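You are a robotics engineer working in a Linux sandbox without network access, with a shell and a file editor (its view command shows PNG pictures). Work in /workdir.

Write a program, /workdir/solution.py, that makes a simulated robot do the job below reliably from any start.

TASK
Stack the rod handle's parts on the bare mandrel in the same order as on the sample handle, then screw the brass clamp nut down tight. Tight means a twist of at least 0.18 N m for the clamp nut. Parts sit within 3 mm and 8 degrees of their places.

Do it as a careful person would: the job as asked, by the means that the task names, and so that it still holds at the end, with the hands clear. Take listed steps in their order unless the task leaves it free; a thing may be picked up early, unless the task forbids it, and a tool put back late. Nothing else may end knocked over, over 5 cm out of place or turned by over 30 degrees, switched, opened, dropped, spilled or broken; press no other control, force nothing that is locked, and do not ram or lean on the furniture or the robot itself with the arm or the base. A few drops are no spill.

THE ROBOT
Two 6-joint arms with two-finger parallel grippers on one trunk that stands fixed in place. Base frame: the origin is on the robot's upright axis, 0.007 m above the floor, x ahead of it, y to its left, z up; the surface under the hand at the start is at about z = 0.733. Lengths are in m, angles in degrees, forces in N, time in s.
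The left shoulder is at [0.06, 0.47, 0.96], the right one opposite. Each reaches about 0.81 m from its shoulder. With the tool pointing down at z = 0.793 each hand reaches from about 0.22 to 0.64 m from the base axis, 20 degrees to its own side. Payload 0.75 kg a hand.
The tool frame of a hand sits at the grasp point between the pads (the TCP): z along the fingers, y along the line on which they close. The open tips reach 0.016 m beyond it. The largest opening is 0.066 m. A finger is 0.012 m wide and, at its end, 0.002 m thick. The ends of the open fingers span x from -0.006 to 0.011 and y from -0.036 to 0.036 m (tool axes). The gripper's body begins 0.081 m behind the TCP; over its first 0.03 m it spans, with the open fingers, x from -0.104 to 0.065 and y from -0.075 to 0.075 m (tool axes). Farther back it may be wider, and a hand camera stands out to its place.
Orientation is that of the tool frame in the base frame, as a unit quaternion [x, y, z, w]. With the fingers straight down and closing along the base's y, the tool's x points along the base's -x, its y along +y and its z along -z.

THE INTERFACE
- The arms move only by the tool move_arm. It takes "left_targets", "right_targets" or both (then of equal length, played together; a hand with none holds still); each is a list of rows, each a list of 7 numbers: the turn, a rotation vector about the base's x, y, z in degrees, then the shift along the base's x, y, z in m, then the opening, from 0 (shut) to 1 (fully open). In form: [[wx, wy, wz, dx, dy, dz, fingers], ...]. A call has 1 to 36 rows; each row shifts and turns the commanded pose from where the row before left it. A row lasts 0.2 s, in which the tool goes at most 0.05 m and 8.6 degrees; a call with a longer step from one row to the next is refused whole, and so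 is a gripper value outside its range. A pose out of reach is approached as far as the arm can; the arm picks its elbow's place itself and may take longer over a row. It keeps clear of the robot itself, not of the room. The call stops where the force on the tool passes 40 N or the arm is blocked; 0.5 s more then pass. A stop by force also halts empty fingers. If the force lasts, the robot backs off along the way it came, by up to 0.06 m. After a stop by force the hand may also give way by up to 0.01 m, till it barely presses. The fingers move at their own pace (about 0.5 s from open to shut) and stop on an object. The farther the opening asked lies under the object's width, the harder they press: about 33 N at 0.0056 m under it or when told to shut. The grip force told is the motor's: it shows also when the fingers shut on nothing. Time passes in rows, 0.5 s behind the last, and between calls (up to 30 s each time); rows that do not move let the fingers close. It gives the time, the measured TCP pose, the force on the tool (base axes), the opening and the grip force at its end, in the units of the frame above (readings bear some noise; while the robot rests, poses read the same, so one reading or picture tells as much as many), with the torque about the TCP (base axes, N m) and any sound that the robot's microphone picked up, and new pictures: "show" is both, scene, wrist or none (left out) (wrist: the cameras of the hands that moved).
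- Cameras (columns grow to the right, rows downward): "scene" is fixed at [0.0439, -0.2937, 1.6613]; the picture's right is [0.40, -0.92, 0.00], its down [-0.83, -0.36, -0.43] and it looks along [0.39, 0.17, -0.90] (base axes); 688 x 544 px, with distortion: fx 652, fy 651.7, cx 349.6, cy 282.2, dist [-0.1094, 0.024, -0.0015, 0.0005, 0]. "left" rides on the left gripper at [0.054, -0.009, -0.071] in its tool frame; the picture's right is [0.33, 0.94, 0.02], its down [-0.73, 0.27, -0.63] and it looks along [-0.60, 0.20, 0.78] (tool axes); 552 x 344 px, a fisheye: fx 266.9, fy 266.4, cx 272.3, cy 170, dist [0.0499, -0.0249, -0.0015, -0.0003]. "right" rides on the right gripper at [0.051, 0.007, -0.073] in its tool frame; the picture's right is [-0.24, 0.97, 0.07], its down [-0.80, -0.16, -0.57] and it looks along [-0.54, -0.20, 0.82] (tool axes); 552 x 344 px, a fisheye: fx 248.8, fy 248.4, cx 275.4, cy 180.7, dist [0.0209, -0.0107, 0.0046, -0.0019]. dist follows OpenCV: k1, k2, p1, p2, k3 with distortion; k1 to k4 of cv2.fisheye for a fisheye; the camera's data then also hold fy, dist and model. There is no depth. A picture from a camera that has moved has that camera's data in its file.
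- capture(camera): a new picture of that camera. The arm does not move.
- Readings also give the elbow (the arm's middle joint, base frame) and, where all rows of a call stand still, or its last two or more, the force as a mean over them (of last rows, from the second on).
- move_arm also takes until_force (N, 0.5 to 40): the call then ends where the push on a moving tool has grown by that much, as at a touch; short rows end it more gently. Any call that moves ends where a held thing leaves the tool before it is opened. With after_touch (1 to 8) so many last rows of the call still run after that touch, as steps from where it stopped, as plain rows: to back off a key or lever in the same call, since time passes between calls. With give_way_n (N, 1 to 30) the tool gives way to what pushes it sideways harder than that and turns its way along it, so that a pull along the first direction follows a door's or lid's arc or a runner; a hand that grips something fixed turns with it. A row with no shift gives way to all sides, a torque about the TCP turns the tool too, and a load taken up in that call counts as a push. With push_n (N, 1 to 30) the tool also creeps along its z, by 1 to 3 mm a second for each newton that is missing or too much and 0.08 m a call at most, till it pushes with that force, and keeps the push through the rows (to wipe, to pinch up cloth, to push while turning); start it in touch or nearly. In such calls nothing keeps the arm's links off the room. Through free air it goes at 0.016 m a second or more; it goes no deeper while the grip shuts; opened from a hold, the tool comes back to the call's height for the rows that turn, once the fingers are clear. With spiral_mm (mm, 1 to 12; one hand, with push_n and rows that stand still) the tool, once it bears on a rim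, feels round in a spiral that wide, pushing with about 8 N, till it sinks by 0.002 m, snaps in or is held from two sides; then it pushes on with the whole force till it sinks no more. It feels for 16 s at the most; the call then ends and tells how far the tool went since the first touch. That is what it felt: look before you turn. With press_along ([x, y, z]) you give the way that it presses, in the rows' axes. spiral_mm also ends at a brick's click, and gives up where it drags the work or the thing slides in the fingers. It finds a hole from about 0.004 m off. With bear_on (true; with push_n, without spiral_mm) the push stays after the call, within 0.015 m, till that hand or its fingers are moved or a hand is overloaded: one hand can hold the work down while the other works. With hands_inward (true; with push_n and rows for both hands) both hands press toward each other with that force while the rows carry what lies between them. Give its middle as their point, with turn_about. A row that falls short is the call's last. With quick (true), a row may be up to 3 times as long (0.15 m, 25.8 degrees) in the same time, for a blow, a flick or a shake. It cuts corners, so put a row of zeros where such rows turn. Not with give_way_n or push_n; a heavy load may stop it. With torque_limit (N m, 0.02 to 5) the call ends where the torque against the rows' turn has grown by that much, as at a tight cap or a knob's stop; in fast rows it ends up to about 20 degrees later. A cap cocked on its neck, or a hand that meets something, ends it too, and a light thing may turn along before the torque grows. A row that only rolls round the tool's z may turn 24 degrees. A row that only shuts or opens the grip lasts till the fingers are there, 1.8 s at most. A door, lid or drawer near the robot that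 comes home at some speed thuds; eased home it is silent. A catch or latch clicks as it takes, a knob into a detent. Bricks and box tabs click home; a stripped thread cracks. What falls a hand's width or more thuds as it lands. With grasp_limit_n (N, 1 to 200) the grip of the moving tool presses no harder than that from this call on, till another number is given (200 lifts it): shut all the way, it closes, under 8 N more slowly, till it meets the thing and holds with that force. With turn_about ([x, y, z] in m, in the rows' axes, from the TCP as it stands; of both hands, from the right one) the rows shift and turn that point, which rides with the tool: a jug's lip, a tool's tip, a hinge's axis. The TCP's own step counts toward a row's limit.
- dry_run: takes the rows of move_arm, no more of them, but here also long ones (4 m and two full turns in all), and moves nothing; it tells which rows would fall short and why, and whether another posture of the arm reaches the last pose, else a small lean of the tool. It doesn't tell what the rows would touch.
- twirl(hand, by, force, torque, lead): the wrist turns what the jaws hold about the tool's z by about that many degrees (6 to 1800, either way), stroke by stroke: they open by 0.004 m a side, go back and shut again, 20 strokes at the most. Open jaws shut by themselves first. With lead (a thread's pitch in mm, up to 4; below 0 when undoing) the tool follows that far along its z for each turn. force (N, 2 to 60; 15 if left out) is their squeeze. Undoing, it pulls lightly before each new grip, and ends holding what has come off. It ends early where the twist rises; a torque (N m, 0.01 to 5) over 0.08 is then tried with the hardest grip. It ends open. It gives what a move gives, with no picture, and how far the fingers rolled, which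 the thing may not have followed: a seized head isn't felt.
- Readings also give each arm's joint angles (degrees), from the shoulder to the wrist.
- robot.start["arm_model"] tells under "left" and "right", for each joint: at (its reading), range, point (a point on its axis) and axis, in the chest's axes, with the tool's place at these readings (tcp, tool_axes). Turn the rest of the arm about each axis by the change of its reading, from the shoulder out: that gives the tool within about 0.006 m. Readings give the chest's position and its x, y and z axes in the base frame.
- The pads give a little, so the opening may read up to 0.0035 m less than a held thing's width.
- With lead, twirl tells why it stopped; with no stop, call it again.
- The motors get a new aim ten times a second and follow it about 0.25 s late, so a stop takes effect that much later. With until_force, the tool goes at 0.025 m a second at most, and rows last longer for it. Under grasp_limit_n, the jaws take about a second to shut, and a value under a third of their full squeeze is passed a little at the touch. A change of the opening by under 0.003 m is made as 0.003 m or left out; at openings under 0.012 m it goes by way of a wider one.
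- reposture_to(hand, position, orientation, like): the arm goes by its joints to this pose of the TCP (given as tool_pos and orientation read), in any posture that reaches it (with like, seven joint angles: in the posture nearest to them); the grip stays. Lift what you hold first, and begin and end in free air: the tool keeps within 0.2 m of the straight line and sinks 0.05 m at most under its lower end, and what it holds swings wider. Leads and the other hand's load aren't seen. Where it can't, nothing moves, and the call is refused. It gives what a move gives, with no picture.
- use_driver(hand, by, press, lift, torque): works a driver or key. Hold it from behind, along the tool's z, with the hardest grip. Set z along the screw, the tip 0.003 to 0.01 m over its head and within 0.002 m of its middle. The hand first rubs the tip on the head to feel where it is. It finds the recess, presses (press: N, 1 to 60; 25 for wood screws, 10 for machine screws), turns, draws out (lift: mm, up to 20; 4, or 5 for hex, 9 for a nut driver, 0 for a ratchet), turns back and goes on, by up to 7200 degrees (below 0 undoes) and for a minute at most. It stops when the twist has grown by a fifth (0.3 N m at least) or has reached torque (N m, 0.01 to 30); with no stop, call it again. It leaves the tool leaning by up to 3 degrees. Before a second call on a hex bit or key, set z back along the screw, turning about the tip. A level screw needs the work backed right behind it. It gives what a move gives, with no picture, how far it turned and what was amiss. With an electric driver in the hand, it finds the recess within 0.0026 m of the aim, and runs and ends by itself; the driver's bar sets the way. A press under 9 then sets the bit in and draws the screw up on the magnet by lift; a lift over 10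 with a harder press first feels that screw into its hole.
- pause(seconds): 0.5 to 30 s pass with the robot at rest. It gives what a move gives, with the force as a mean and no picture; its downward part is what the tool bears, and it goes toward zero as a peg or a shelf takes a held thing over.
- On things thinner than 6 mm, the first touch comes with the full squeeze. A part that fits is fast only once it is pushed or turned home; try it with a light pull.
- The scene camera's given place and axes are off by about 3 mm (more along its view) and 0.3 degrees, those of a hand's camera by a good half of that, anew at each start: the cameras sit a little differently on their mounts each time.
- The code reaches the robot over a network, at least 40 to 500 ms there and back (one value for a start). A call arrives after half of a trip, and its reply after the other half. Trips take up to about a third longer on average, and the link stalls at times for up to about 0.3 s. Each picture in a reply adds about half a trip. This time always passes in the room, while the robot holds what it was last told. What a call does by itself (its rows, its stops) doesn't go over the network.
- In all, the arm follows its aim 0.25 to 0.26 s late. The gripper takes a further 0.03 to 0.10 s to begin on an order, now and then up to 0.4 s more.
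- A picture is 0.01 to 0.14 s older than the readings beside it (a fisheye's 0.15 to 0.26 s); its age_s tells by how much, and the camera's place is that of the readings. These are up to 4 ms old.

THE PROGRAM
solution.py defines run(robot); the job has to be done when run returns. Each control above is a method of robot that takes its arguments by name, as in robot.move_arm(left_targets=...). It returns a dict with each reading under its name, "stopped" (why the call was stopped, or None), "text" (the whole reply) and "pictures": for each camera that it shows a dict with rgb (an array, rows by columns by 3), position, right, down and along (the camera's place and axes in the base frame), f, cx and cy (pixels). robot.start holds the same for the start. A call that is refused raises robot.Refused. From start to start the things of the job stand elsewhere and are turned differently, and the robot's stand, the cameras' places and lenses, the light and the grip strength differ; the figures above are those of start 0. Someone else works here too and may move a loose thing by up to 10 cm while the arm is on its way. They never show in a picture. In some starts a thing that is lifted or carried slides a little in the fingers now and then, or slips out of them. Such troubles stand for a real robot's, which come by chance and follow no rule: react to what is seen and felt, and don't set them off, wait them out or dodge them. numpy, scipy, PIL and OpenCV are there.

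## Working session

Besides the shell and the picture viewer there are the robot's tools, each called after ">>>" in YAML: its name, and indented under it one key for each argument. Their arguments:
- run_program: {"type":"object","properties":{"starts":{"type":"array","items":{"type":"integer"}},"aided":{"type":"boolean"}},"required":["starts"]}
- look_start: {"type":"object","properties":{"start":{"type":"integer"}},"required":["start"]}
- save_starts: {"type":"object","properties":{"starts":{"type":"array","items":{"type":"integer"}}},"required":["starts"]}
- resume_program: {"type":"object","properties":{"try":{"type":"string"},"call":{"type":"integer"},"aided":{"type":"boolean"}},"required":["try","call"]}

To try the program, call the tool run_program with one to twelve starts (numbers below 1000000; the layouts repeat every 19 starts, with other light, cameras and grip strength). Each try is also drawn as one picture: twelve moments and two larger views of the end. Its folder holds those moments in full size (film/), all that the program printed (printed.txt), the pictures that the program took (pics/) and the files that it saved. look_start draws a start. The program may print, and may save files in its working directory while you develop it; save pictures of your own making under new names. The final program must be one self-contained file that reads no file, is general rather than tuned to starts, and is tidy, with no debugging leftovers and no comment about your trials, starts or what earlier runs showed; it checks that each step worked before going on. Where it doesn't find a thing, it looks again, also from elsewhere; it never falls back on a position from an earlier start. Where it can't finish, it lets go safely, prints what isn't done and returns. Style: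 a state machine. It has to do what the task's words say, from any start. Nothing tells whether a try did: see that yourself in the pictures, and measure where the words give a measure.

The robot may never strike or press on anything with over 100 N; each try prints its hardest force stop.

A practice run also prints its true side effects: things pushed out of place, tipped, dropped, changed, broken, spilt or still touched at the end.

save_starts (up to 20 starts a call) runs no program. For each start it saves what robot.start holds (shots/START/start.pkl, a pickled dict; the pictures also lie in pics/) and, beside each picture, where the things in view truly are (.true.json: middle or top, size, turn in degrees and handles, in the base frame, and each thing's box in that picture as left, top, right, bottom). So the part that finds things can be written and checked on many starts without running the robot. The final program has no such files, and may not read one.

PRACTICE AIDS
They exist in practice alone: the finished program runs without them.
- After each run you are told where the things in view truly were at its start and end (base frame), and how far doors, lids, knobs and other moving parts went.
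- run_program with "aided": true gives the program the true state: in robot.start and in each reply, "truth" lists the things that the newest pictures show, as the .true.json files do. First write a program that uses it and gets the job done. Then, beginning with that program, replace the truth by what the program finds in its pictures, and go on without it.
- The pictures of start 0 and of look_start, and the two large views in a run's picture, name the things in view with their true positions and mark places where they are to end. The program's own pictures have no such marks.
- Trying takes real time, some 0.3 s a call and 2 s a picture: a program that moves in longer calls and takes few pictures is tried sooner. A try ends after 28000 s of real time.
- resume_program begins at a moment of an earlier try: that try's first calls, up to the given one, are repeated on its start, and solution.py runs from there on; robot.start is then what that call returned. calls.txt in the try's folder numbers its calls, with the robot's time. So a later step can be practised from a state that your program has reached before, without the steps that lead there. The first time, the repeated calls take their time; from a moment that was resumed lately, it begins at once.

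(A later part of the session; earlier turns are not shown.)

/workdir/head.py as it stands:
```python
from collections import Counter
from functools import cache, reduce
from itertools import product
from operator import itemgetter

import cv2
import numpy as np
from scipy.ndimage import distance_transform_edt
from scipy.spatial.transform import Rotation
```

View /workdir/v/a.png

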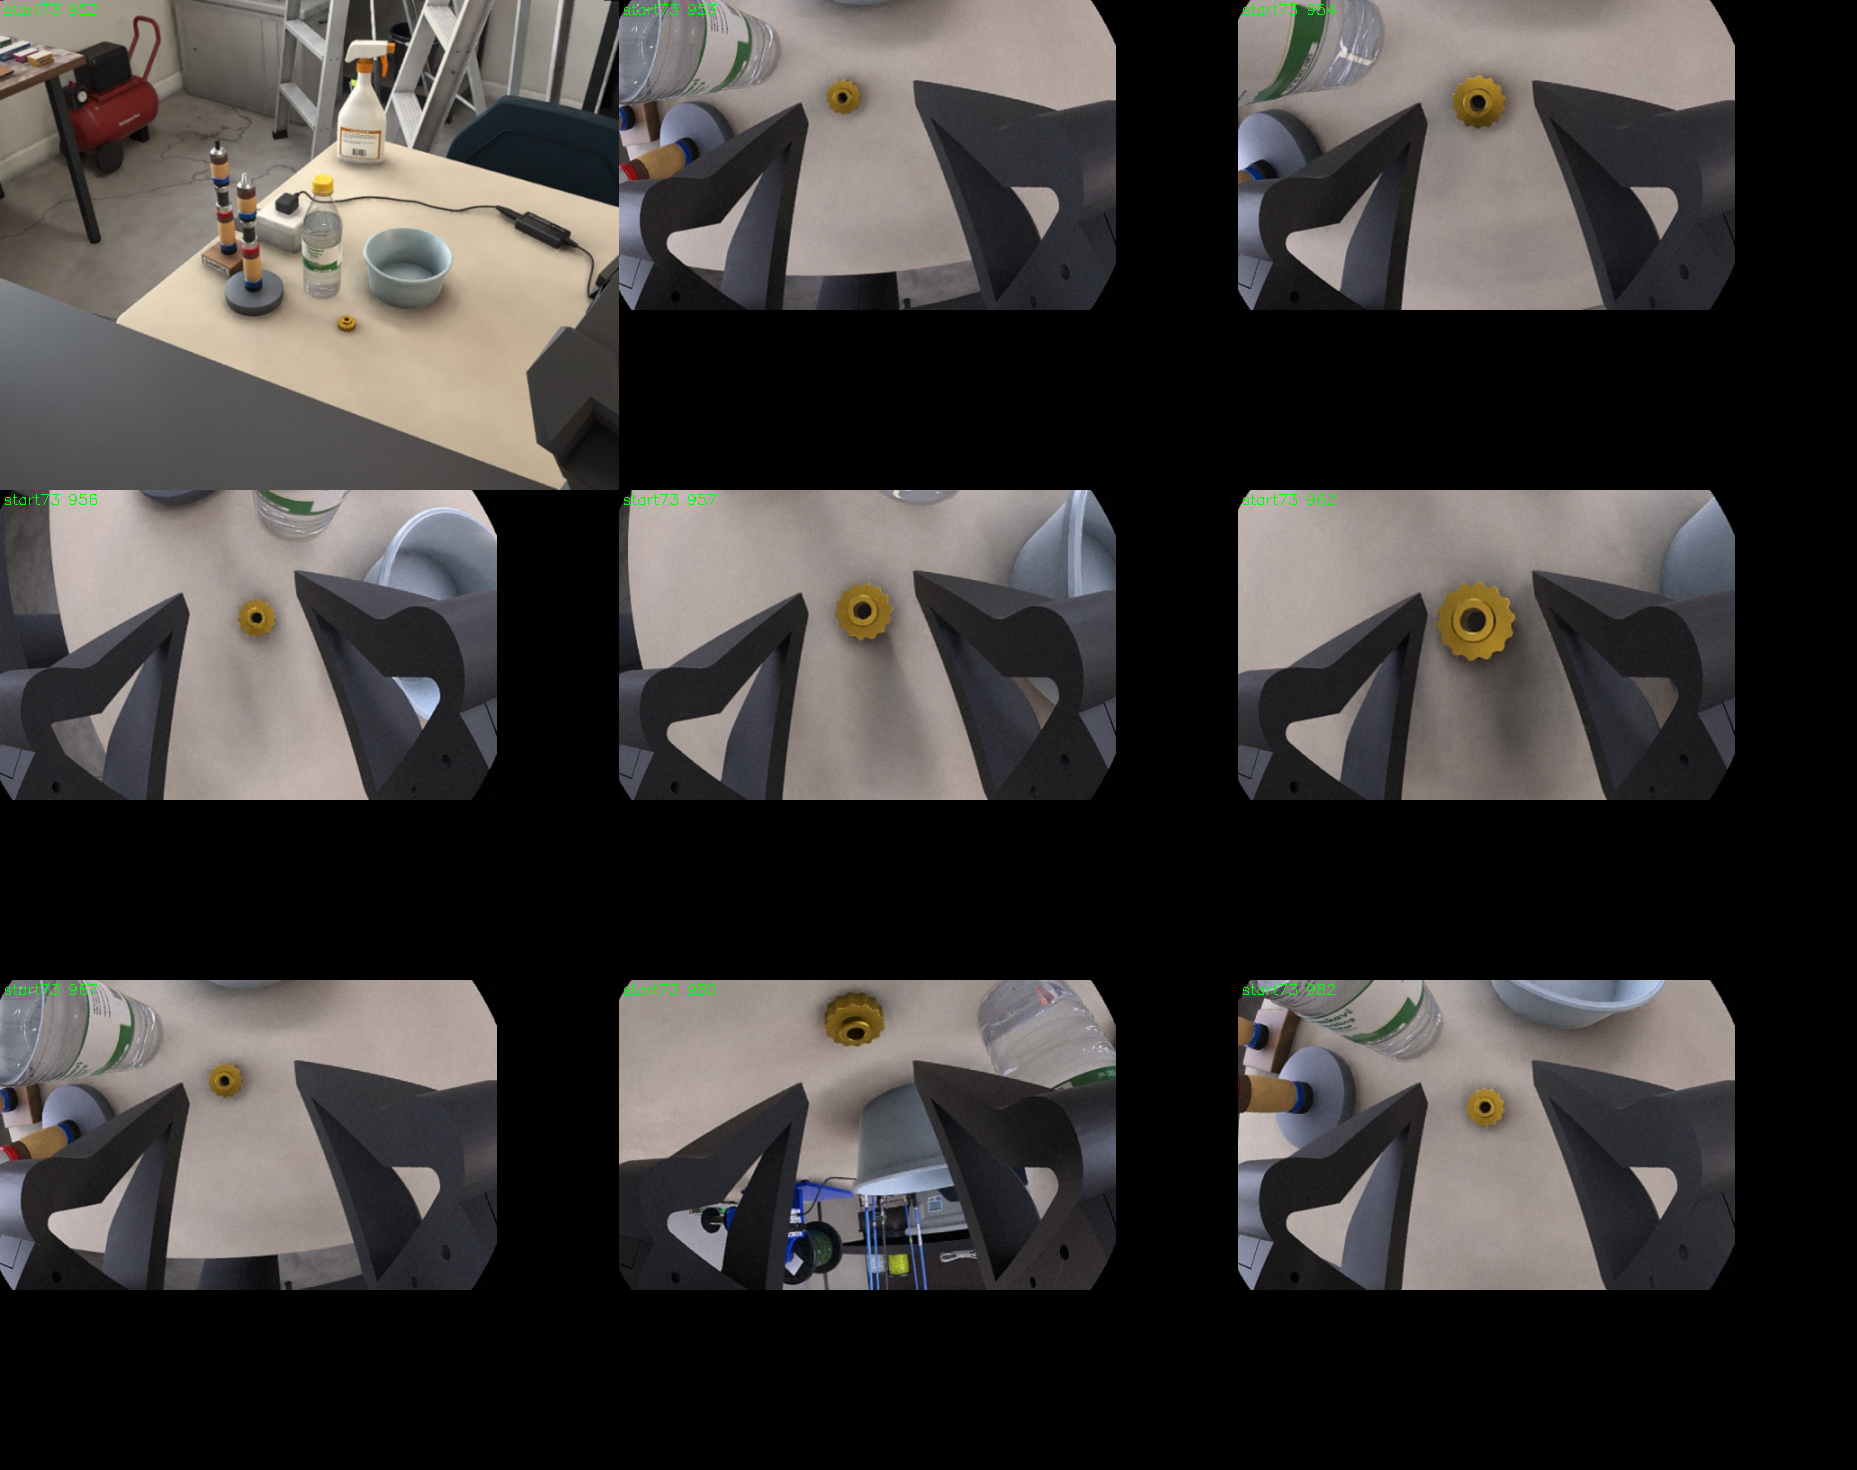

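```bash
cd /workdir && ls && wc -l src/* && cat build.sh mkfinal.py
```

```text
__pycache__
al2.py
al3.py
al4.py
brief.py
build.sh
bx.py
calls.py
cam.py
caselib.py
cases
data.py
dev.py
dump.py
e.py
e50.py
e51.py
e52.py
e53.py
e54.py
e55.py
e56.py
e57.py
e58.py
e59.py
e60.py
e61.py
e62.py
e63.py
e64.py
e65.py
e66.py
e67.py
e68.py
e69.py
e70.py
e71.py
ed.py
exp.py
exp2.py
exp2a.py
exp3.py
exp_t.py
explib.py
final_v1.py
fitlib.py
fl1.py
fs1.py
fs2.py
ft1.py
ft2.py
ft3.py
gs.py
gs9.py
head.py
hg1.py
kin.py
lagdata.pkl
lg1.py
lg2.py
lg3.py
lg4.py
lg5.py
lib.py
logs.py
mkfinal.py
mont.py
mv1.py
nh1.py
nl2.py
nl3.py
nl4.py
nl5.py
nl6.py
nn.sh
nutlog.py
on.pkl
on1.py
on2.py
pics
q1.py
q2.py
q3.py
q4.py
q5.py
q6.py
q7.py
q8.py
replay.py
resnap.py
rm1.py
runs
sc1.py
sd1.py
shots
show.py
sl1.py
sl2.py
smoke.py
solution.py
src
src_bak10
src_bak11
src_bak12
src_bak8
src_bak9
st.py
st100.py
start0
state.py
t.py
t10.py
t11.py
t12.py
t13.py
t14.py
t15.py
t16.py
t17.py
t18.py
t19.py
t2.py
t20.py
t21.py
t22.py
t23.py
t24.py
t3.py
t30.py
t31.py
t32.py
t33.py
t4.py
t5.py
t6.py
t7.py
t8.py
t9.py
tg1.py
th.py
th2.py
th3.py
th4.py
tour.py
tr1.py
tz.pkl
v
x_att.pkl
x_bias.pkl
x_lim.py
x_rows.py
x_sab.py
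x_slip.py
   62 src/10_geometry.py
  222 src/20_vision.py
   58 src/22_sample.py
  132 src/25_fit.py
  271 src/28_arm.py
  101 src/30_room.py
  833 src/40_job.py
   13 src/50_run.py
 1692 total
cat head.py src/*.py "$@" > solution.py && python -m py_compile solution.py && wc -l solution.py
import ast,glob,re,sys
src=open('head.py').read()+''.join(open(f).read() for f in sorted(glob.glob('src/*.py')))
lines=src.split('\n'); drop=set()
for n in ast.walk(ast.parse(src)):
    if isinstance(n,ast.Expr) and isinstance(n.value,ast.Call) and getattr(n.value.func,'id','')=='note':
        drop|=set(range(n.lineno-1,n.end_lineno))
out='\n'.join(l for i,l in enumerate(lines) if i not in drop)
tree=ast.parse(out)
assert 'note(' not in out
# unused locals / names
allnames={n.id for n in ast.walk(tree) if isinstance(n,ast.Name) and isinstance(n.ctx,ast.Load)}|{n.attr for n in ast.walk(tree) if isinstance(n,ast.Attribute) and isinstance(n.ctx,ast.Load)}
for f in ast.walk(tree):
    if isinstance(f,ast.FunctionDef):
        st={n.id for n in ast.walk(f) if isinstance(n,ast.Name) and isinstance(n.ctx,ast.Store)}|{a.arg for a in f.args.args}
        ld={n.id for n in ast.walk(f) if isinstance(n,ast.Name) and isinstance(n.ctx,ast.Load)}
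        un=st-ld-{'_','self'}
        if un: print('unused in',f.name,un)
        if f.name not in allnames and f.name not in('run','__init__'): print('unused def',f.name)
for n in tree.body:
    if isinstance(n,ast.Assign):
        for t in ast.walk(n.targets[0]):
            if isinstance(t,ast.Name) and t.id not in allnames: print('unused const',t.id)
    if isinstance(n,(ast.Import,ast.ImportFrom)):
        for a in n.names:
            if (a.asname or a.name) not in allnames: print('unused import',a.name)
for n in ast.walk(tree):
    if isinstance(n,ast.Attribute) and isinstance(n.ctx,ast.Store) and n.attr not in allnames: print('unused attr',n.attr)
open(sys.argv[1] if len(sys.argv)>1 else 'solution.py','w').write(out)
print(len(out.split('\n')),'lines',len(out),'bytes; longest',max(map(len,out.split('\n'))))
```

```bash
cd /workdir && cat src/25_fit*
```

```text
# ---------------------------------------------------------------- exact poses from edges


class Edges:
    """The colour edges of a view, and the poses of turned things that fit them."""

    def __init__(self, view, scale):
        self.view, self.scale = view, scale
        self.phase = 0.0  # of the flutes
        rgb = cv2.GaussianBlur(view.rgb, (0, 0), 0.7)
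        grey = rgb.mean(-1, keepdims=True)
        level = cv2.GaussianBlur(grey, (0, 0), 6)[..., None] + 40
        channels = np.concatenate([grey, 1.5 * cv2.GaussianBlur(rgb[..., ::2] - grey, (0, 0), 0.7)], -1)
        self.slopes = [cv2.Sobel(channels, cv2.CV_32F, *order, scale=1 / 8) / level for order in ((1, 0), (0, 1))]

    def contour(self, kind, foot, axis):
        """Points and tangents of the edges that a thing shows to the camera, evenly spread over the picture."""
        z, r = outline(kind, self.scale)
        colours = [point[2] for point in OUTLINES[kind]]
        high = (self.view.pos - foot) @ axis
        x = unit(self.view.pos - foot - high * axis)
        far = (self.view.pos - foot) @ x
        limb = (r[:-1] + np.diff(r) / np.diff(z) * (high - z[:-1])) / far  # cosine at which each band turns away
        limbs, ring = np.r_[2 * np.sign(high - z[0]), limb, 2 * np.sign(z[-1] - high)], circle(96)
        arcs = [(ring, BORE * self.scale, z[-1] * (high > 0))] * (kind in LOOSE and not 0 < high < z[-1])
        if kind == NUT and high < 0:
            arcs += [(ring[ring[:, 0] > 0], NUT_HUB * self.scale, height) for height in (0.001, z[0])]
        for i in reversed(range(int(z[0] < 0), len(z))):
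            below, above = ring[:, 0] > limbs[i], ring[:, 0] > limbs[i + 1]
            crease = colours[i] != colours[i - 1] or (i == len(z) - 1 and z[i] - z[i - 1] > 0.003)
            crease = crease or (i == 0 and high < 0 and z[1] - z[0] > 0.003)
            arcs.append((ring[(below != above) | (above & crease)], r[i], z[i]))
        points = [arc * radius + height * UP for arc, radius, height in arcs]
        tangents = [np.cross(UP, arc) for arc, _, _ in arcs]
        for i in np.flatnonzero(abs(limb) < 1):
            at = np.arange(0.0005, z[i + 1] - z[i], 0.001)[:, None] / (z[i + 1] - z[i])
            for sign in (-1, 1):
                out = np.array([limb[i], sign * np.sqrt(1 - limb[i] ** 2), 0])
                a, b = out * r[i] + z[i] * UP, out * r[i + 1] + z[i + 1] * UP
                points.append(a + at * (b - a))
                tangents.append(0 * at + unit(b - a))
        points, tangents = np.concatenate(points), np.concatenate(tangents)
        sight = np.array([far, 0, high]) - points
        crossing = points[:, None] + sight[:, None] * ((z - points[:, 2:]) / sight[:, 2:])[..., None]
        seen = ~(((z - points[:, 2:]) * np.sign(sight[:, 2:]) > 0.001) & (apart(crossing, np.zeros(2)) < r - 0.0001)).any(1)
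        if kind in FLUTED:
            rim = (points[:, 2] >= z[-2]) & (apart(points, np.zeros(2)) > 2 * BORE)
            seen &= ~rim | (tangents[:, 2] == 0)
            out = at_height(points, 0.0) * rim[:, None] * FLUTE_DEPTH
            wave = FLUTES * np.arctan2(points[:, 1:2], points[:, :1]) + self.phase
            points, tangents = points + out * np.cos(wave), tangents - out * np.sin(wave) * FLUTES / r[-1]
        frame = np.array([x, np.cross(axis, x), axis])
        points, tangents = foot + points[seen] @ frame, tangents[seen] @ frame
        pixels = self.view.project(points)
        inside = ((pixels > 1) & (pixels < np.array(self.view.rgb.shape[1::-1]) - 2)).all(1, keepdims=True)
        even = np.unique(pixels // 2 * inside, axis=0, return_index=True)[1]
        return points[even], tangents[even]

    def across(self, points, tangents):
        """Pixels of edge points and the unit normals of the edges there."""
        pixels = self.view.project(points)
        along = unit(self.view.project(points + 1e-4 * tangents) - pixels)
        return pixels, along[..., ::-1] * [1, -1]

    def strength(self, pixels, normals):
        """How clear an edge with these normals is at these pixels, from 0 to 1."""
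        dx, dy = (View.pick(slope, pixels) for slope in self.slopes)
        nx, ny = normals[..., :1], normals[..., 1:]
        slope = np.sqrt(np.maximum(((dx * nx + dy * ny) ** 2 - 2 * (dx * ny - dy * nx) ** 2).sum(-1), 0))
        return slope / (slope + 0.02)

    def nearest(self, pixels, normals, spread):
        """For each point the distance along its normal to the likeliest edge, and that edge's strength."""
        steps = np.arange(-2.5 * spread - 1, 2.5 * spread + 1.1, 0.5)
        profile = self.strength(pixels[:, None] + steps[:, None] * normals[:, None], normals[:, None])
        profile = cv2.GaussianBlur(profile / (1 - profile), (5, 1), 1.0)
        before, here, after = profile[:, :-2], profile[:, 1:-1], profile[:, 2:]
        clear = here / (1 + here) * ((here >= before) & (here > after))
        best = np.arange(len(pixels)), (clear**2 * np.exp(-0.5 * (steps[1:-1] / spread) ** 2)).argmax(1)
        shift = 0.25 * (after - before)[best] / np.maximum(2 * here - before - after, 1e-6)[best]
        return steps[1:-1][best[1]] + np.clip(shift, -0.25, 0.25), clear[best]

    def score(self, kind, foot, axis, shifts):
        """For each shift of a thing: how much of its contour lies on edges while its top face stays plain."""
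        points, tangents = self.contour(kind, foot, axis)
        normals = self.across(points, tangents)[1]
        z, r = outline(kind, self.scale)
        inner = BORE * self.scale * (kind in LOOSE)
        face = foot + z[-1] * axis + circle(8)[:, :2] @ sideways(axis) * (inner + r[-1]) * 0.48
        streaks = self.across(face, axis)[1]
        return np.concatenate([(self.strength(self.view.project(points + batch), normals) ** 2).mean(-1)
                               - 0.3 * (self.strength(self.view.project(face + batch), streaks) ** 2).mean(-1)
                               for batch in np.array_split(shifts[:, None], len(shifts) // 500 + 1)])

    def slide(self, kind, foot, axis, shifts):
        """The best of these shifts of a thing: its score and its foot."""
        shifts = shifts.reshape(-1, 3)
        score = self.score(kind, foot, axis, shifts)
        return float(score.max()), foot + shifts[score.argmax()]

    def fit(self, kind, foot, axis, lean, rise=0.1, spreads=(3, 3, 2, 2, 1.4, 1, 1, 1)):
        """Refine a pose that is known to `lean` (radians) and `rise` (m): foot, axis, share of edges that agree."""
        first_foot, first_axis = foot, axis
        prior = np.diag(np.array([0.1, 0.1, rise, lean, lean]) ** -2.0)
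        for spread in spreads:
            points, tangents = self.contour(kind, foot, axis)
            pixels, normals = self.across(points, tangents)
            gap, clear = self.nearest(pixels, normals, spread)
            sides = sideways(axis)
            moves = [*np.eye(3), *(np.cross(np.cross(axis, side), points - foot) for side in sides)]
            slopes = np.array([((self.view.project(points + 1e-5 * move) - pixels) * normals).sum(-1) for move in moves]).T / 1e-5
            pull, step = prior @ np.concatenate([first_foot - foot, sides @ (first_axis - axis)]), np.zeros(5)
            for width in (1.0, 0.6, 0.4):
                weight = clear**2 / (1 + ((gap - slopes @ step) / (width * spread)) ** 2)
                step = np.linalg.solve(slopes.T * weight @ slopes + prior, slopes.T @ (weight * gap) + pull)
            foot, axis = foot + step[:3], unit(axis + step[3:] @ sides)
        return foot, axis, float(np.mean((abs(gap - slopes @ step) < 1) & (clear > 0.4)))

    def follow(self, kind, foot, axis, reach):
        """Find a thing again within `reach` of where it is expected."""
        tried = []
        for nearer in (0, 0.05, -0.05):
            start, slid = foot + nearer * (self.view.pos - foot), []
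            for self.phase in np.arange(10 if kind in FLUTED else 1) * np.pi / 5:
                slid.append((*self.slide(kind, start, axis, grid(np.zeros(3), reach, 0.0005)), self.phase))
            _, start, self.phase = max(slid, key=first)
            tried.append(self.fit(kind, start, axis, lean=0.05))
            if tried[-1][2] > 0.65:
                break
        return max(tried, key=itemgetter(2))
```

```bash
cd /workdir && sed -n 1,420p src/40_job.py
```

```text
# ---------------------------------------------------------------- the job

PARK = {"left": np.array([0.24, 0.54, 1.06]), "right": np.array([0.24, -0.54, 1.06])}
TABLE = 0.738  # its height till it has been measured
READY, HOVER = 0.012, 0.05  # heights over the mandrel's tip: to feel down from, and to look from
ROOM_TO_GRIP = 0.016
TILTS = 0, 10, 20, 30, -10, -20, -30
LEEWAY = 5  # degrees by which a part may be threaded with more tilt than is needed
# Ways to take a fallen part, from those that can turn it farthest: heading towards its top (1) or its foot (-1), and tilt.
RIGHTING = (1, -32), (1, -22), (-1, 34), (1, 0), (-1, 20), (1, 20), (-1, 0)
LOOKOUTS = [(x, side * y) for side in (1, -1) for x, y in ((0.24, 0.14), (0.42, 0.12), (0.36, 0.27), (0.22, 0.33))]
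SAMPLE_VIEWS = (0.19, 0.095, 25), (0.17, 0.085, 29), (0.18, 0.075, 25), (0.16, 0.1, 32)  # height, distance, tilt
NUT_OPENING = 0.046
TIGHT = 0.18  # N m
SURE, FAINT, FAINTEST = 0.45, 0.27, 0.1  # scores of sightings
PATIENCE = 30  # setbacks


def crossing(origins, points):
    """The point nearest to the lines from `origins` through `points`."""
    across = np.array([np.eye(3) - np.outer(d, d) for d in unit(np.array(points) - origins)])
    return np.linalg.solve(across.sum(0), np.einsum("nij,nj->i", across, origins))


class Allowance:
    """Learns from hits and misses how far to aim off the tip."""

    def __init__(self):
        self.offsets = grid(np.zeros(3), 0.004, 0.00025)
        self.belief = self.learnt = self.bell([0.0003, 0], [0.001, 0.0006])

    def bell(self, middle, spread):
        return np.exp(-0.5 * (((self.offsets[..., :2] - middle[:2]) / spread) ** 2).sum(-1))

    def best(self):
        return self.offsets.reshape(-1, 3)[cv2.GaussianBlur(self.belief, (0, 0), 3).argmax()]

    def renew(self):
        """Forget the misses of an earlier grip, and allow that the new one may be far off."""
        self.belief = self.learnt / self.learnt.max() + 0.02 * self.bell([0, 0], [0.0022, 0.0009])

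    def learn(self, offset, hit):
        chance = 0.6 * self.bell(offset, 0.0011)
        self.belief = self.belief * (chance if hit else 1 - chance)
        if hit:
            self.learnt = cv2.GaussianBlur(self.belief, (0, 0), 1.5)


class Job:
    """A state machine: each state is a method that returns the next state."""

    def __init__(self, robot):
        self.robot = robot
        self.arms = {side: Arm(robot, side) for side in SHOULDER}
        self.table, self.scale = TABLE, 0.955
        self.order, self.stacked, self.kind = [], [], "stand"  # the kind is that of the wanted thing
        self.sightings, self.misses = [], []  # (score, kind, foot) of parts seen; places where the wanted one was not
        self.things, self.sure = [], SURE  # the sightings taken for true; the score that one needs to be reached for
        self.grasp_way, self.tried = (0, 0), []  # how the wanted part is reached for; the places and ways that were in vain
        self.upset, self.axis = False, UP  # whether the wanted part may have fallen over, and how it has been seen to lie
        self.moved = False  # whether the wanted part has been stood somewhere for the working hand
        self.hand, self.setbacks, self.tight = self.arms["left"], 0, False
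        self.sample = self.stand = self.tip = None
        self.allowance, self.seated, self.nut_start = Allowance(), False, 0.0

    @property
    def ceiling(self):
        return self.table + 0.33

    def size(self, kind):
        z, r = outline(kind, self.scale)
        return z[-1], r.max()

    def park(self, arm):
        if np.linalg.norm(arm.aim - PARK[arm.side]) > 0.03:
            arm.travel(PARK[arm.side], (0, 0), self.ceiling, rest=0)
            arm.regain_aim()

    def take_turn(self, arm, opening=WIDEST):
        """Make this arm the one at work, with the other out of its way."""
        if arm is not self.hand:
            self.park(self.hand)
        self.hand, arm.opening = arm, opening

    def look(self, arm, around):
        """The hand camera's newest picture, its colours balanced on the table near `around`."""
        view = arm.view()
        view.balance(grid(at_height(around, self.table), 0.08, 0.004))
        return view, Edges(view, self.scale)

    # ------------------------------------------------------------ looking over the table

    def stack_height(self, parts):
        return STACK_BASE * self.scale + sum(self.size(kind)[0] for kind in parts)

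    def fixtures(self):
        """The stand and the sample as upright cylinders: (foot, radius, height)."""
        cylinders = [(self.stand, 0.05, 0.021), (self.stand, 0.016, self.stack_height(self.stacked)), (self.stand, 0.007, 0.245),
                     (self.sample, 0.046, 0.021), (self.sample, 0.018, 0.245)]
        return [cylinder for cylinder in cylinders if cylinder[0] is not None]

    def unbarred(self, kind, feet):
        """Those of `feet` where this kind of thing has not been looked for in vain."""
        for missed, foot in self.misses:
            feet = feet[apart(feet, foot) >= 0.04 * (missed == kind)]
        return feet

    def spot_stand(self, view, feet):
        edges, options = Edges(view, self.scale), []
        for score, foot in view.search("stand", self.unbarred("stand", feet[::2, ::2]), self.scale, 0.15):
            foot, _, agree = edges.fit("stand", foot, UP, lean=1e-3, spreads=(4, 3, 2, 2, 1, 1))
            options.append((score + agree - abs(foot[2] - self.table) / 0.2, agree, foot))
        merit, agree, foot = max(options, key=first, default=(0, 0, None))
        if merit > 0.5:
            self.stand = view.sighted(foot, self.table)
            if view is self.scene and not self.order and agree > 0.6:
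                self.scale *= (view.pos[2] - self.table) / (view.pos[2] - foot[2])

    def spot_sample(self, view, feet, least=0.45):
        for _, self.sample in view.search("sample", self.unbarred("sample", feet[::2, ::2]), self.scale, least):
            return True
        return False

    def spot_parts(self, view, feet, kinds):
        """Sightings (score, kind, foot) in a view, merged with the earlier ones whose place is not shown empty."""
        taken = np.zeros_like(view.bare)
        for cylinder in self.fixtures():
            view.cover(taken, *cylinder)

        def within(mask, kind, foot):
            return view.pick(mask, view.project(foot + outline(kind, self.scale)[0][[0, -1]].mean() * UP)) > 0

        found = [(score, kind, foot) for kind in kinds for score, foot in view.search(kind, feet, self.scale, FAINTEST if kind == self.kind else 0.15)
                 if kind in BYSTANDERS or not within(taken, kind, foot)]
        earlier = [(0.97 * score, kind, foot) for score, kind, foot in self.sightings
                   if kind in kinds and not (view is self.scene and within(view.bare, kind, foot))]
        pool, merged = found + earlier if view is self.scene else earlier + found, []
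        for _, kind, foot in pool:
            same = [other for other in pool if other[1] == kind and apart(other[2], foot) < 0.02]
            if same[0][2] is foot:
                merged.append((max(map(first, same)), kind, foot))
        return merged

    def spot_newcomer(self, view, feet):
        """Take what newly hides the table for the wanted part, however it lies."""
        hidden = view.pick(np.float32(self.scene.bare > view.bare), view.project(feet + 0.012 * UP))
        hidden = cv2.GaussianBlur(hidden * (1 - view.share("table", feet[..., None, :] + 0.012 * UP)), (0, 0), 6)
        note("   fallen", feet.reshape(-1, 3)[hidden.argmax()] * 1000, round(hidden.max(), 2))
        if hidden.max() > 0.15:
            self.sightings.append((0.6 + hidden.max() / 2, self.kind, feet.reshape(-1, 3)[hidden.argmax()]))

    def take_stock(self, view, feet):
        """Note what a view shows among `feet`, and decide anew which thing stands where."""
        if view is self.scene or self.stand is None:
            self.spot_stand(view, feet)
        if view is self.scene or self.sample is None:
            self.spot_sample(view, feet)
        unseen = Counter([*STOCK, NUT, *BYSTANDERS]) - Counter(self.stacked)
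        self.sightings, self.things = self.spot_parts(view, feet, unseen), []
        missed = {kind for kind, _ in self.misses} & set(self.order[len(self.stacked):][:1])
        for score, kind, foot in sorted(self.sightings, key=lambda sighting: -sighting[0] * (1 + (sighting[1] in missed))):
            barred = [f for _, _, f in self.things] + [f for k, f in self.misses if k == kind]
            if unseen[kind] and score > min(0.25, self.sure + (kind != self.kind)) and all(apart(foot, f) > 0.02 for f in barred):
                unseen[kind] -= 1
                self.things.append((score, kind, foot))
        cylinders = self.fixtures() + [(foot, *self.size(kind)[::-1]) for _, kind, foot in self.things if kind in LOOSE]
        for _, kind, foot in self.things:
            cylinders += [(foot + [x, y, 0], radius, height) for x, y, radius, height in np.array(BYSTANDERS.get(kind, ())) / 1000]
        self.room = Room(self.scene, self.table, [(*foot[:2], radius, self.table + height) for foot, radius, height in cylinders])

    def places(self, kind):
        things = self.things + [(1, "stand", self.stand), (1, "sample", self.sample)]
        return [foot for score, seen, foot in things if seen == kind and foot is not None and score > self.sure and abs(foot[1]) < 0.42]

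    def survey(self):
        """Move both arms aside and look the table over."""
        for arm in self.arms.values():
            self.park(arm)
        view, feet = View(self.robot.capture(camera="scene")["pictures"]["scene"]), grid(BENCH + self.table * UP, BENCH_REACH, 0.002)
        view.balance(grid(BENCH + self.table * UP, (0.15, 0.25), 0.01))
        if self.kind in LOOSE and (self.upset or self.moved or self.tried):
            self.spot_newcomer(view, feet)
        self.scene, self.axis = view, UP
        self.take_stock(view, feet)
        for kind in ("stand", "sample"):
            if not self.places(kind):
                self.kind = kind
                return self.search
        if self.tip is None or apart(self.tip, self.stand + self.stand_to_tip) > 0.012:
            if not self.stacked:
                return self.inspect_mandrel
            self.tip, self.soles = self.stand + self.stand_to_tip, self.soles[:1]
            self.way = self.posture(self.tip)
        if NUT in self.stacked:
            return self.reach_nut
        return self.choose if self.order else self.read_sample

    def register(self, view):
        """Shift a hand camera's view so that it agrees with the known places of things."""
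        errors = [known - foot for _, kind, known in self.things if kind in LOOSE
                  for _, foot in view.search(kind, grid(known, 0.046, 0.002), self.scale, 0.5)[:1]]
        view.pos = view.pos + np.median(errors or [0], 0)
        return view

    def search(self):
        """Look for the wanted thing with the hand cameras. Failing that, try faint sightings, and then the old places again."""
        last = [foot[:2] for kind, foot in self.misses if kind == self.kind][-1:]
        for x, y in sorted(LOOKOUTS, key=lambda lookout: sum(apart(lookout, foot) for foot in last)):
            arm, spot = self.arms["left" if y > 0 else "right"], np.array([x, y, self.table])
            self.take_turn(arm)
            arm.travel(at_height(spot, self.ceiling), (bearing(arm.side, spot), 0), self.ceiling, look=True)
            middle = spot + 0.08 * unit(at_height(spot - SHOULDER[arm.side], 0.0))
            middle[:2] = np.clip(middle[:2], BENCH[:2] - BENCH_REACH + 0.2, BENCH[:2] + BENCH_REACH - 0.2)
            self.take_stock(self.register(self.look(arm, middle)[0]), grid(middle, 0.2, 0.002))
            note("search", x, y, [(round(s, 2), f[:2] * 1000) for s, k, f in self.things if k == self.kind])
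            if self.places(self.kind):
                return self.choose if self.kind in LOOSE else self.survey
        if self.sure > FAINTEST and self.kind in LOOSE:
            self.sure, self.upset = FAINT if self.sure == SURE else FAINTEST, True
        else:
            self.sure, self.misses = SURE, []
        raise Setback(f"the {self.kind} is not in sight")

    def read_sample(self):
        """Look at the sample handle from the side, till two views agree on the order of its parts."""
        readings = []
        for height, short, tilt in SAMPLE_VIEWS:
            level = self.sample + height * UP
            _, _, *way, arm = max(((*self.room.grasp(arm.side, level, WIDEST, [tilt], short), arm) for arm in self.arms.values()), key=first)
            self.take_turn(arm)
            arm.travel(level - rot(2, np.radians(way[0])) @ [short, 0, 0], way, self.ceiling, look=True)
            view = self.look(arm, self.sample)[0]
            if not self.spot_sample(view, grid(self.sample, 0.05, 0.002), 0.3):
                continue
            score, order = read_handle(view, self.sample, self.scale)
            note("sample", self.sample * 1000, round(score, 2), order == ORDER[:-1] or order)
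            if score > 0.4:
                if order in readings:
                    self.order, self.misses = order + [NUT], []
                    return self.survey
                readings.append(order)
        if not readings:
            self.misses.append(("sample", self.sample))
            self.sample = None
        raise Setback("the sample is hard to read")

    # ------------------------------------------------------------ the mandrel

    def posture(self, tip):
        """The most upright way in which the working hand can reach the tip with its elbow well bent."""
        side = self.worker.side
        ways = [(bearing(side, tip), tilt) for tilt in range(45)]
        return next((way for way in ways if stretch(side, tip + READY * UP, self.plumb.T @ attitude(*way)) < 0.585), ways[-1])

    def hover(self, contact, axes, height=HOVER):
        """Swing the working hand down to `height` over the pose of contact, and take a picture."""
        arm = self.worker
        low = contact + 0.02 * UP
        high, there = (swung(arm.side, p, within_reach(arm.side, p, axes), rise)
                       for p, rise in ((low + 0.008 * UP, height + 0.02), (low, height - 0.02)))
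        poses = [(*high, 0.03), (*there, 0.025)]
        if apart(arm.pos, contact) < 0.03:
            arm.play(arm.trace([(*swung(arm.side, arm.aim, arm.aim_axes, 0.06), 0.015), *poses]), look=True)
        else:
            arm.travel(high[0], self.way, self.ceiling, poses, look=True)

    def find_foot(self, view, edges, near, reach=0.05):
        """Where the stand's foot is in a hand camera's view, or None."""
        for _, foot in view.search("stand", grid(at_height(near, self.table), reach, 0.003), self.scale, 0.15)[:1]:
            foot, _, agree = edges.fit("stand", foot, UP, lean=0.01)
            if agree > 0.35:
                return foot
        return None

    @staticmethod
    def fit_tip(edges, near, reach, kind="tip"):
        """The tip's place, within `reach` of `near` and at its height."""
        _, tip = edges.slide(kind, near, UP, grid(np.zeros(3), reach, 0.0003))
        return edges.fit(kind, tip, UP, lean=1e-4, rise=1e-5, spreads=(1, 1, 0.8))[0]

    def inspect_mandrel(self):
        """Find the tip and the true vertical by looking at the mandrel from three places."""
        tip = self.stand + MANDREL * self.scale * UP
        arm = self.worker = min(self.arms.values(), key=lambda a: apart(SHOULDER[a.side], tip))
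        self.take_turn(arm)
        self.tip, self.plumb = None, arm.level
        self.way = self.posture(tip)
        self.hover(tip, arm.level.T @ attitude(*self.way))
        leans, votes, looks = grid(np.zeros(3), 0.028, 0.0005), 0, []
        for swing in (0, -3, 6):
            if swing:
                spin = rot(2, np.radians(swing))
                arm.play(arm.trace([(SHOULDER[arm.side] + spin @ (arm.aim - SHOULDER[arm.side]), spin @ arm.aim_axes, 0.025)]), look=True)
            view, edges = self.look(arm, tip)
            foot = self.find_foot(view, edges, tip)
            if foot is None:
                self.misses.append(("stand", self.stand))
                self.stand = None
                raise Setback("the stand is not where it was")
            score = edges.score("rod", foot + MANDREL * self.scale * UP, UP, leans.reshape(-1, 3))
            votes = votes + cv2.dilate(score.reshape(leans.shape[:2]), np.ones((7, 7)))
            looks.append((arm.pos, edges, foot))
        hands, eyes, feet = np.array([(hand, edges.view.pos, foot) for hand, edges, foot in looks]).swapaxes(0, 1)
        rod = MANDREL * self.scale * UP + leans.reshape(-1, 3)[cv2.blur(votes, (3, 3)).argmax()]
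        tips = np.array([self.fit_tip(edges, foot + rod, 0.003, "rod") for _, edges, foot in looks])
        seen, level = np.array([eyes, tips, feet]) - hands, np.eye(3)
        for _ in range(3):
            eyes, tips, feet = hands + seen @ level.T
            self.tip = crossing(eyes, tips)
            self.table = self.tip[2] - MANDREL * self.scale
            feet = eyes + (feet - eyes) * (self.table - eyes[:, 2:]) / (feet - eyes)[:, 2:]
            level = swing_onto(unit(self.tip - feet.mean(0)), UP) @ level
        self.plumb = arm.level = level @ arm.level
        self.weigh_table_height()
        self.way = self.posture(self.tip)
        note("tip", self.tip * 1000, "scale", round(self.scale, 3), "table", round(self.table, 4), np.degrees(rotvec(arm.level)), np.round(self.way), (tips - self.tip).ravel() * 1000)
        return self.rehearse

    def weigh_table_height(self):
        """Weigh the table's height under the tip against the usual one, and that at which the scene camera sees the stand there."""
        sight = self.stand - self.scene.pos
        slope, miss = sight[:2] / sight[2], (self.tip - self.scene.sighted(self.stand, self.table))[:2]
        self.table += (slope @ miss + 0.7 * (TABLE - self.table)) / (1.7 + slope @ slope)

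    def rehearse(self):
        """Go down to the tip with empty fingers, to learn how far the hand strays from its readings on that way."""
        arm, axes = self.worker, self.plumb.T @ attitude(*self.way)
        self.hover(self.tip, axes)
        view, edges = self.look(arm, self.tip)
        foot = self.find_foot(view, edges, self.tip)
        if foot is None:
            self.tip = None
            raise Setback("the stand is not where it was")
        self.tip = self.fit_tip(edges, self.tip, 0.004, "rod")
        self.rod = self.fit_tip(edges, self.tip, 0.0006) - view.sighted(foot, self.table)
        self.stand = self.scene.sighted(self.stand, self.table)
        self.stand_to_tip = self.tip - self.stand
        self.soles = []  # how far below the fingertips held parts were felt to end
        arm.go(self.tip + READY * UP, axes)
        arm.go(self.tip + 0.002 * UP, look=True)
        self.stray = self.fit_tip(Edges(arm.view(), self.scale), self.tip, 0.0018, "rod") - self.tip
        note("rehearse", self.tip * 1000, "rod", self.rod * 1000, "stray", self.stray * 1000)
        return self.survey

    # ------------------------------------------------------------ picking a part

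    @property
    def endwise(self):
        """Whether the wanted part is taken by its ends."""
        return abs(attitude(*self.grasp_way)[:, 1] @ self.axis) > 0.7

    def opening_for(self, endwise):
        height, radius = self.size(self.kind)
        return min((height if endwise else 2 * radius) + ROOM_TO_GRIP, WIDEST)

    @property
    def opening(self):
        return self.opening_for(self.endwise)

    def choose(self):
        """Decide which part comes next and how to take it: straight to the mandrel, or to a better spot first."""
        self.kind, worker = self.order[len(self.stacked)], self.worker
        feet, tilts = self.places(self.kind), [self.way[1], self.way[1] + LEEWAY * self.moved]
        if not feet:
            return self.search
        options = [(*self.room.grasp(worker.side, foot, self.opening, tilts, tried=self.tried), worker, foot) for foot in feet]
        if max(map(first, options)) < (-0.008 if self.moved else 0.002):
            for tilt, arm, foot in product(TILTS, self.arms.values(), feet):
                merit, *rest = self.room.grasp(arm.side, foot, self.opening, [tilt], tried=self.tried)
                merit -= 0.006 + 1.5e-4 * abs(tilt)
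                if merit > max(map(first, options)):
                    merit += min(self.room.free_spot(arm.side, worker.side, self.opening, tilt, self.way[1])[0] - 0.025, 0)
                    options.append((merit, *rest, arm, foot))
        self.take_best(options)
        self.target = self.chosen
        return self.examine if self.upset else self.approach

    def take_best(self, options):
        merit, gap, *self.grasp_way, arm, self.chosen = max(options, key=lambda option: option[0] - 0.1 * (option[1] < -0.012))
        note(self.kind, arm.side, self.chosen[:2] * 1000, np.round(self.grasp_way), round((merit + 0.5) % 1 - 0.5, 3), round(gap, 3))
        if merit < -0.5 or gap < -0.012:
            self.misses.append((self.kind, self.chosen))
            raise Setback(f"the {self.kind} cannot be reached safely")
        self.take_turn(arm, self.opening)

    def to_foot(self, axis):
        """The way from the table under the wanted part to its foot, when it rests with this axis."""
        height, radius = self.size(self.kind)
        return (height / 2 if abs(axis[2]) > 0.7 else radius) * UP - height / 2 * axis

    def lying(self, heading):
        """The axis of the wanted part when it lies on its side with its top this way."""
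        z, r = outline(self.kind, self.scale)
        return unit(unit(at_height(heading, 0.0)) + (r[-1] - r[0]) / z[-1] * UP)

    def find_fallen(self, arm, near, reach, axes):
        """Look for the wanted part resting with about one of these axes, and note its axis. Returns the view and its place."""
        view, edges = self.look(arm, near)
        shifts, fits = grid(np.zeros(3), reach, 0.001), []
        poses = [(*edges.slide(self.kind, near + self.to_foot(axis), axis, shifts), axis) for axis in axes]
        for _, foot, axis in sorted(poses, key=lambda pose: pose[0] + (abs(pose[2][2]) > 0.99))[-8:]:
            foot, lean, agree = edges.fit(self.kind, *edges.follow(self.kind, foot, axis, 0.003)[:2], lean=0.1)
            merit = agree + edges.score(self.kind, foot, lean, np.zeros((1, 3)))[0] + 0.05 * (axis is UP)
            fits.append((merit, agree, foot - self.to_foot(lean), axis if abs(axis[2]) > 0.99 else self.lying(lean)))
        _, agree, place, axis = max(fits, key=first)
        note("   lies", (place - arm.pos) * 1000, round((place[2] - self.table) * 1000), axis * 100, round(agree, 2), np.round([fit[0] for fit in fits], 2).tolist())
        clear = view.share("table", place + circle(24) * np.hypot(*self.size(self.kind)) * 1.3)
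        note("   clear", round(clear, 2))
        if not self.convincing(agree - 0.1) or clear < 0.4 or abs(place[2] - self.table) > 0.03:
            raise self.missed()
        self.axis = axis
        return view, place

    def go_over_part(self):
        self.hand.travel(self.target + max(0.12 * np.cos(np.radians(self.grasp_way[1])) ** 2, 0.08) * UP, self.grasp_way, self.ceiling, look=True)

    def examine(self):
        """See whether a part that may have fallen over stands, lies on its side or is upside down."""
```

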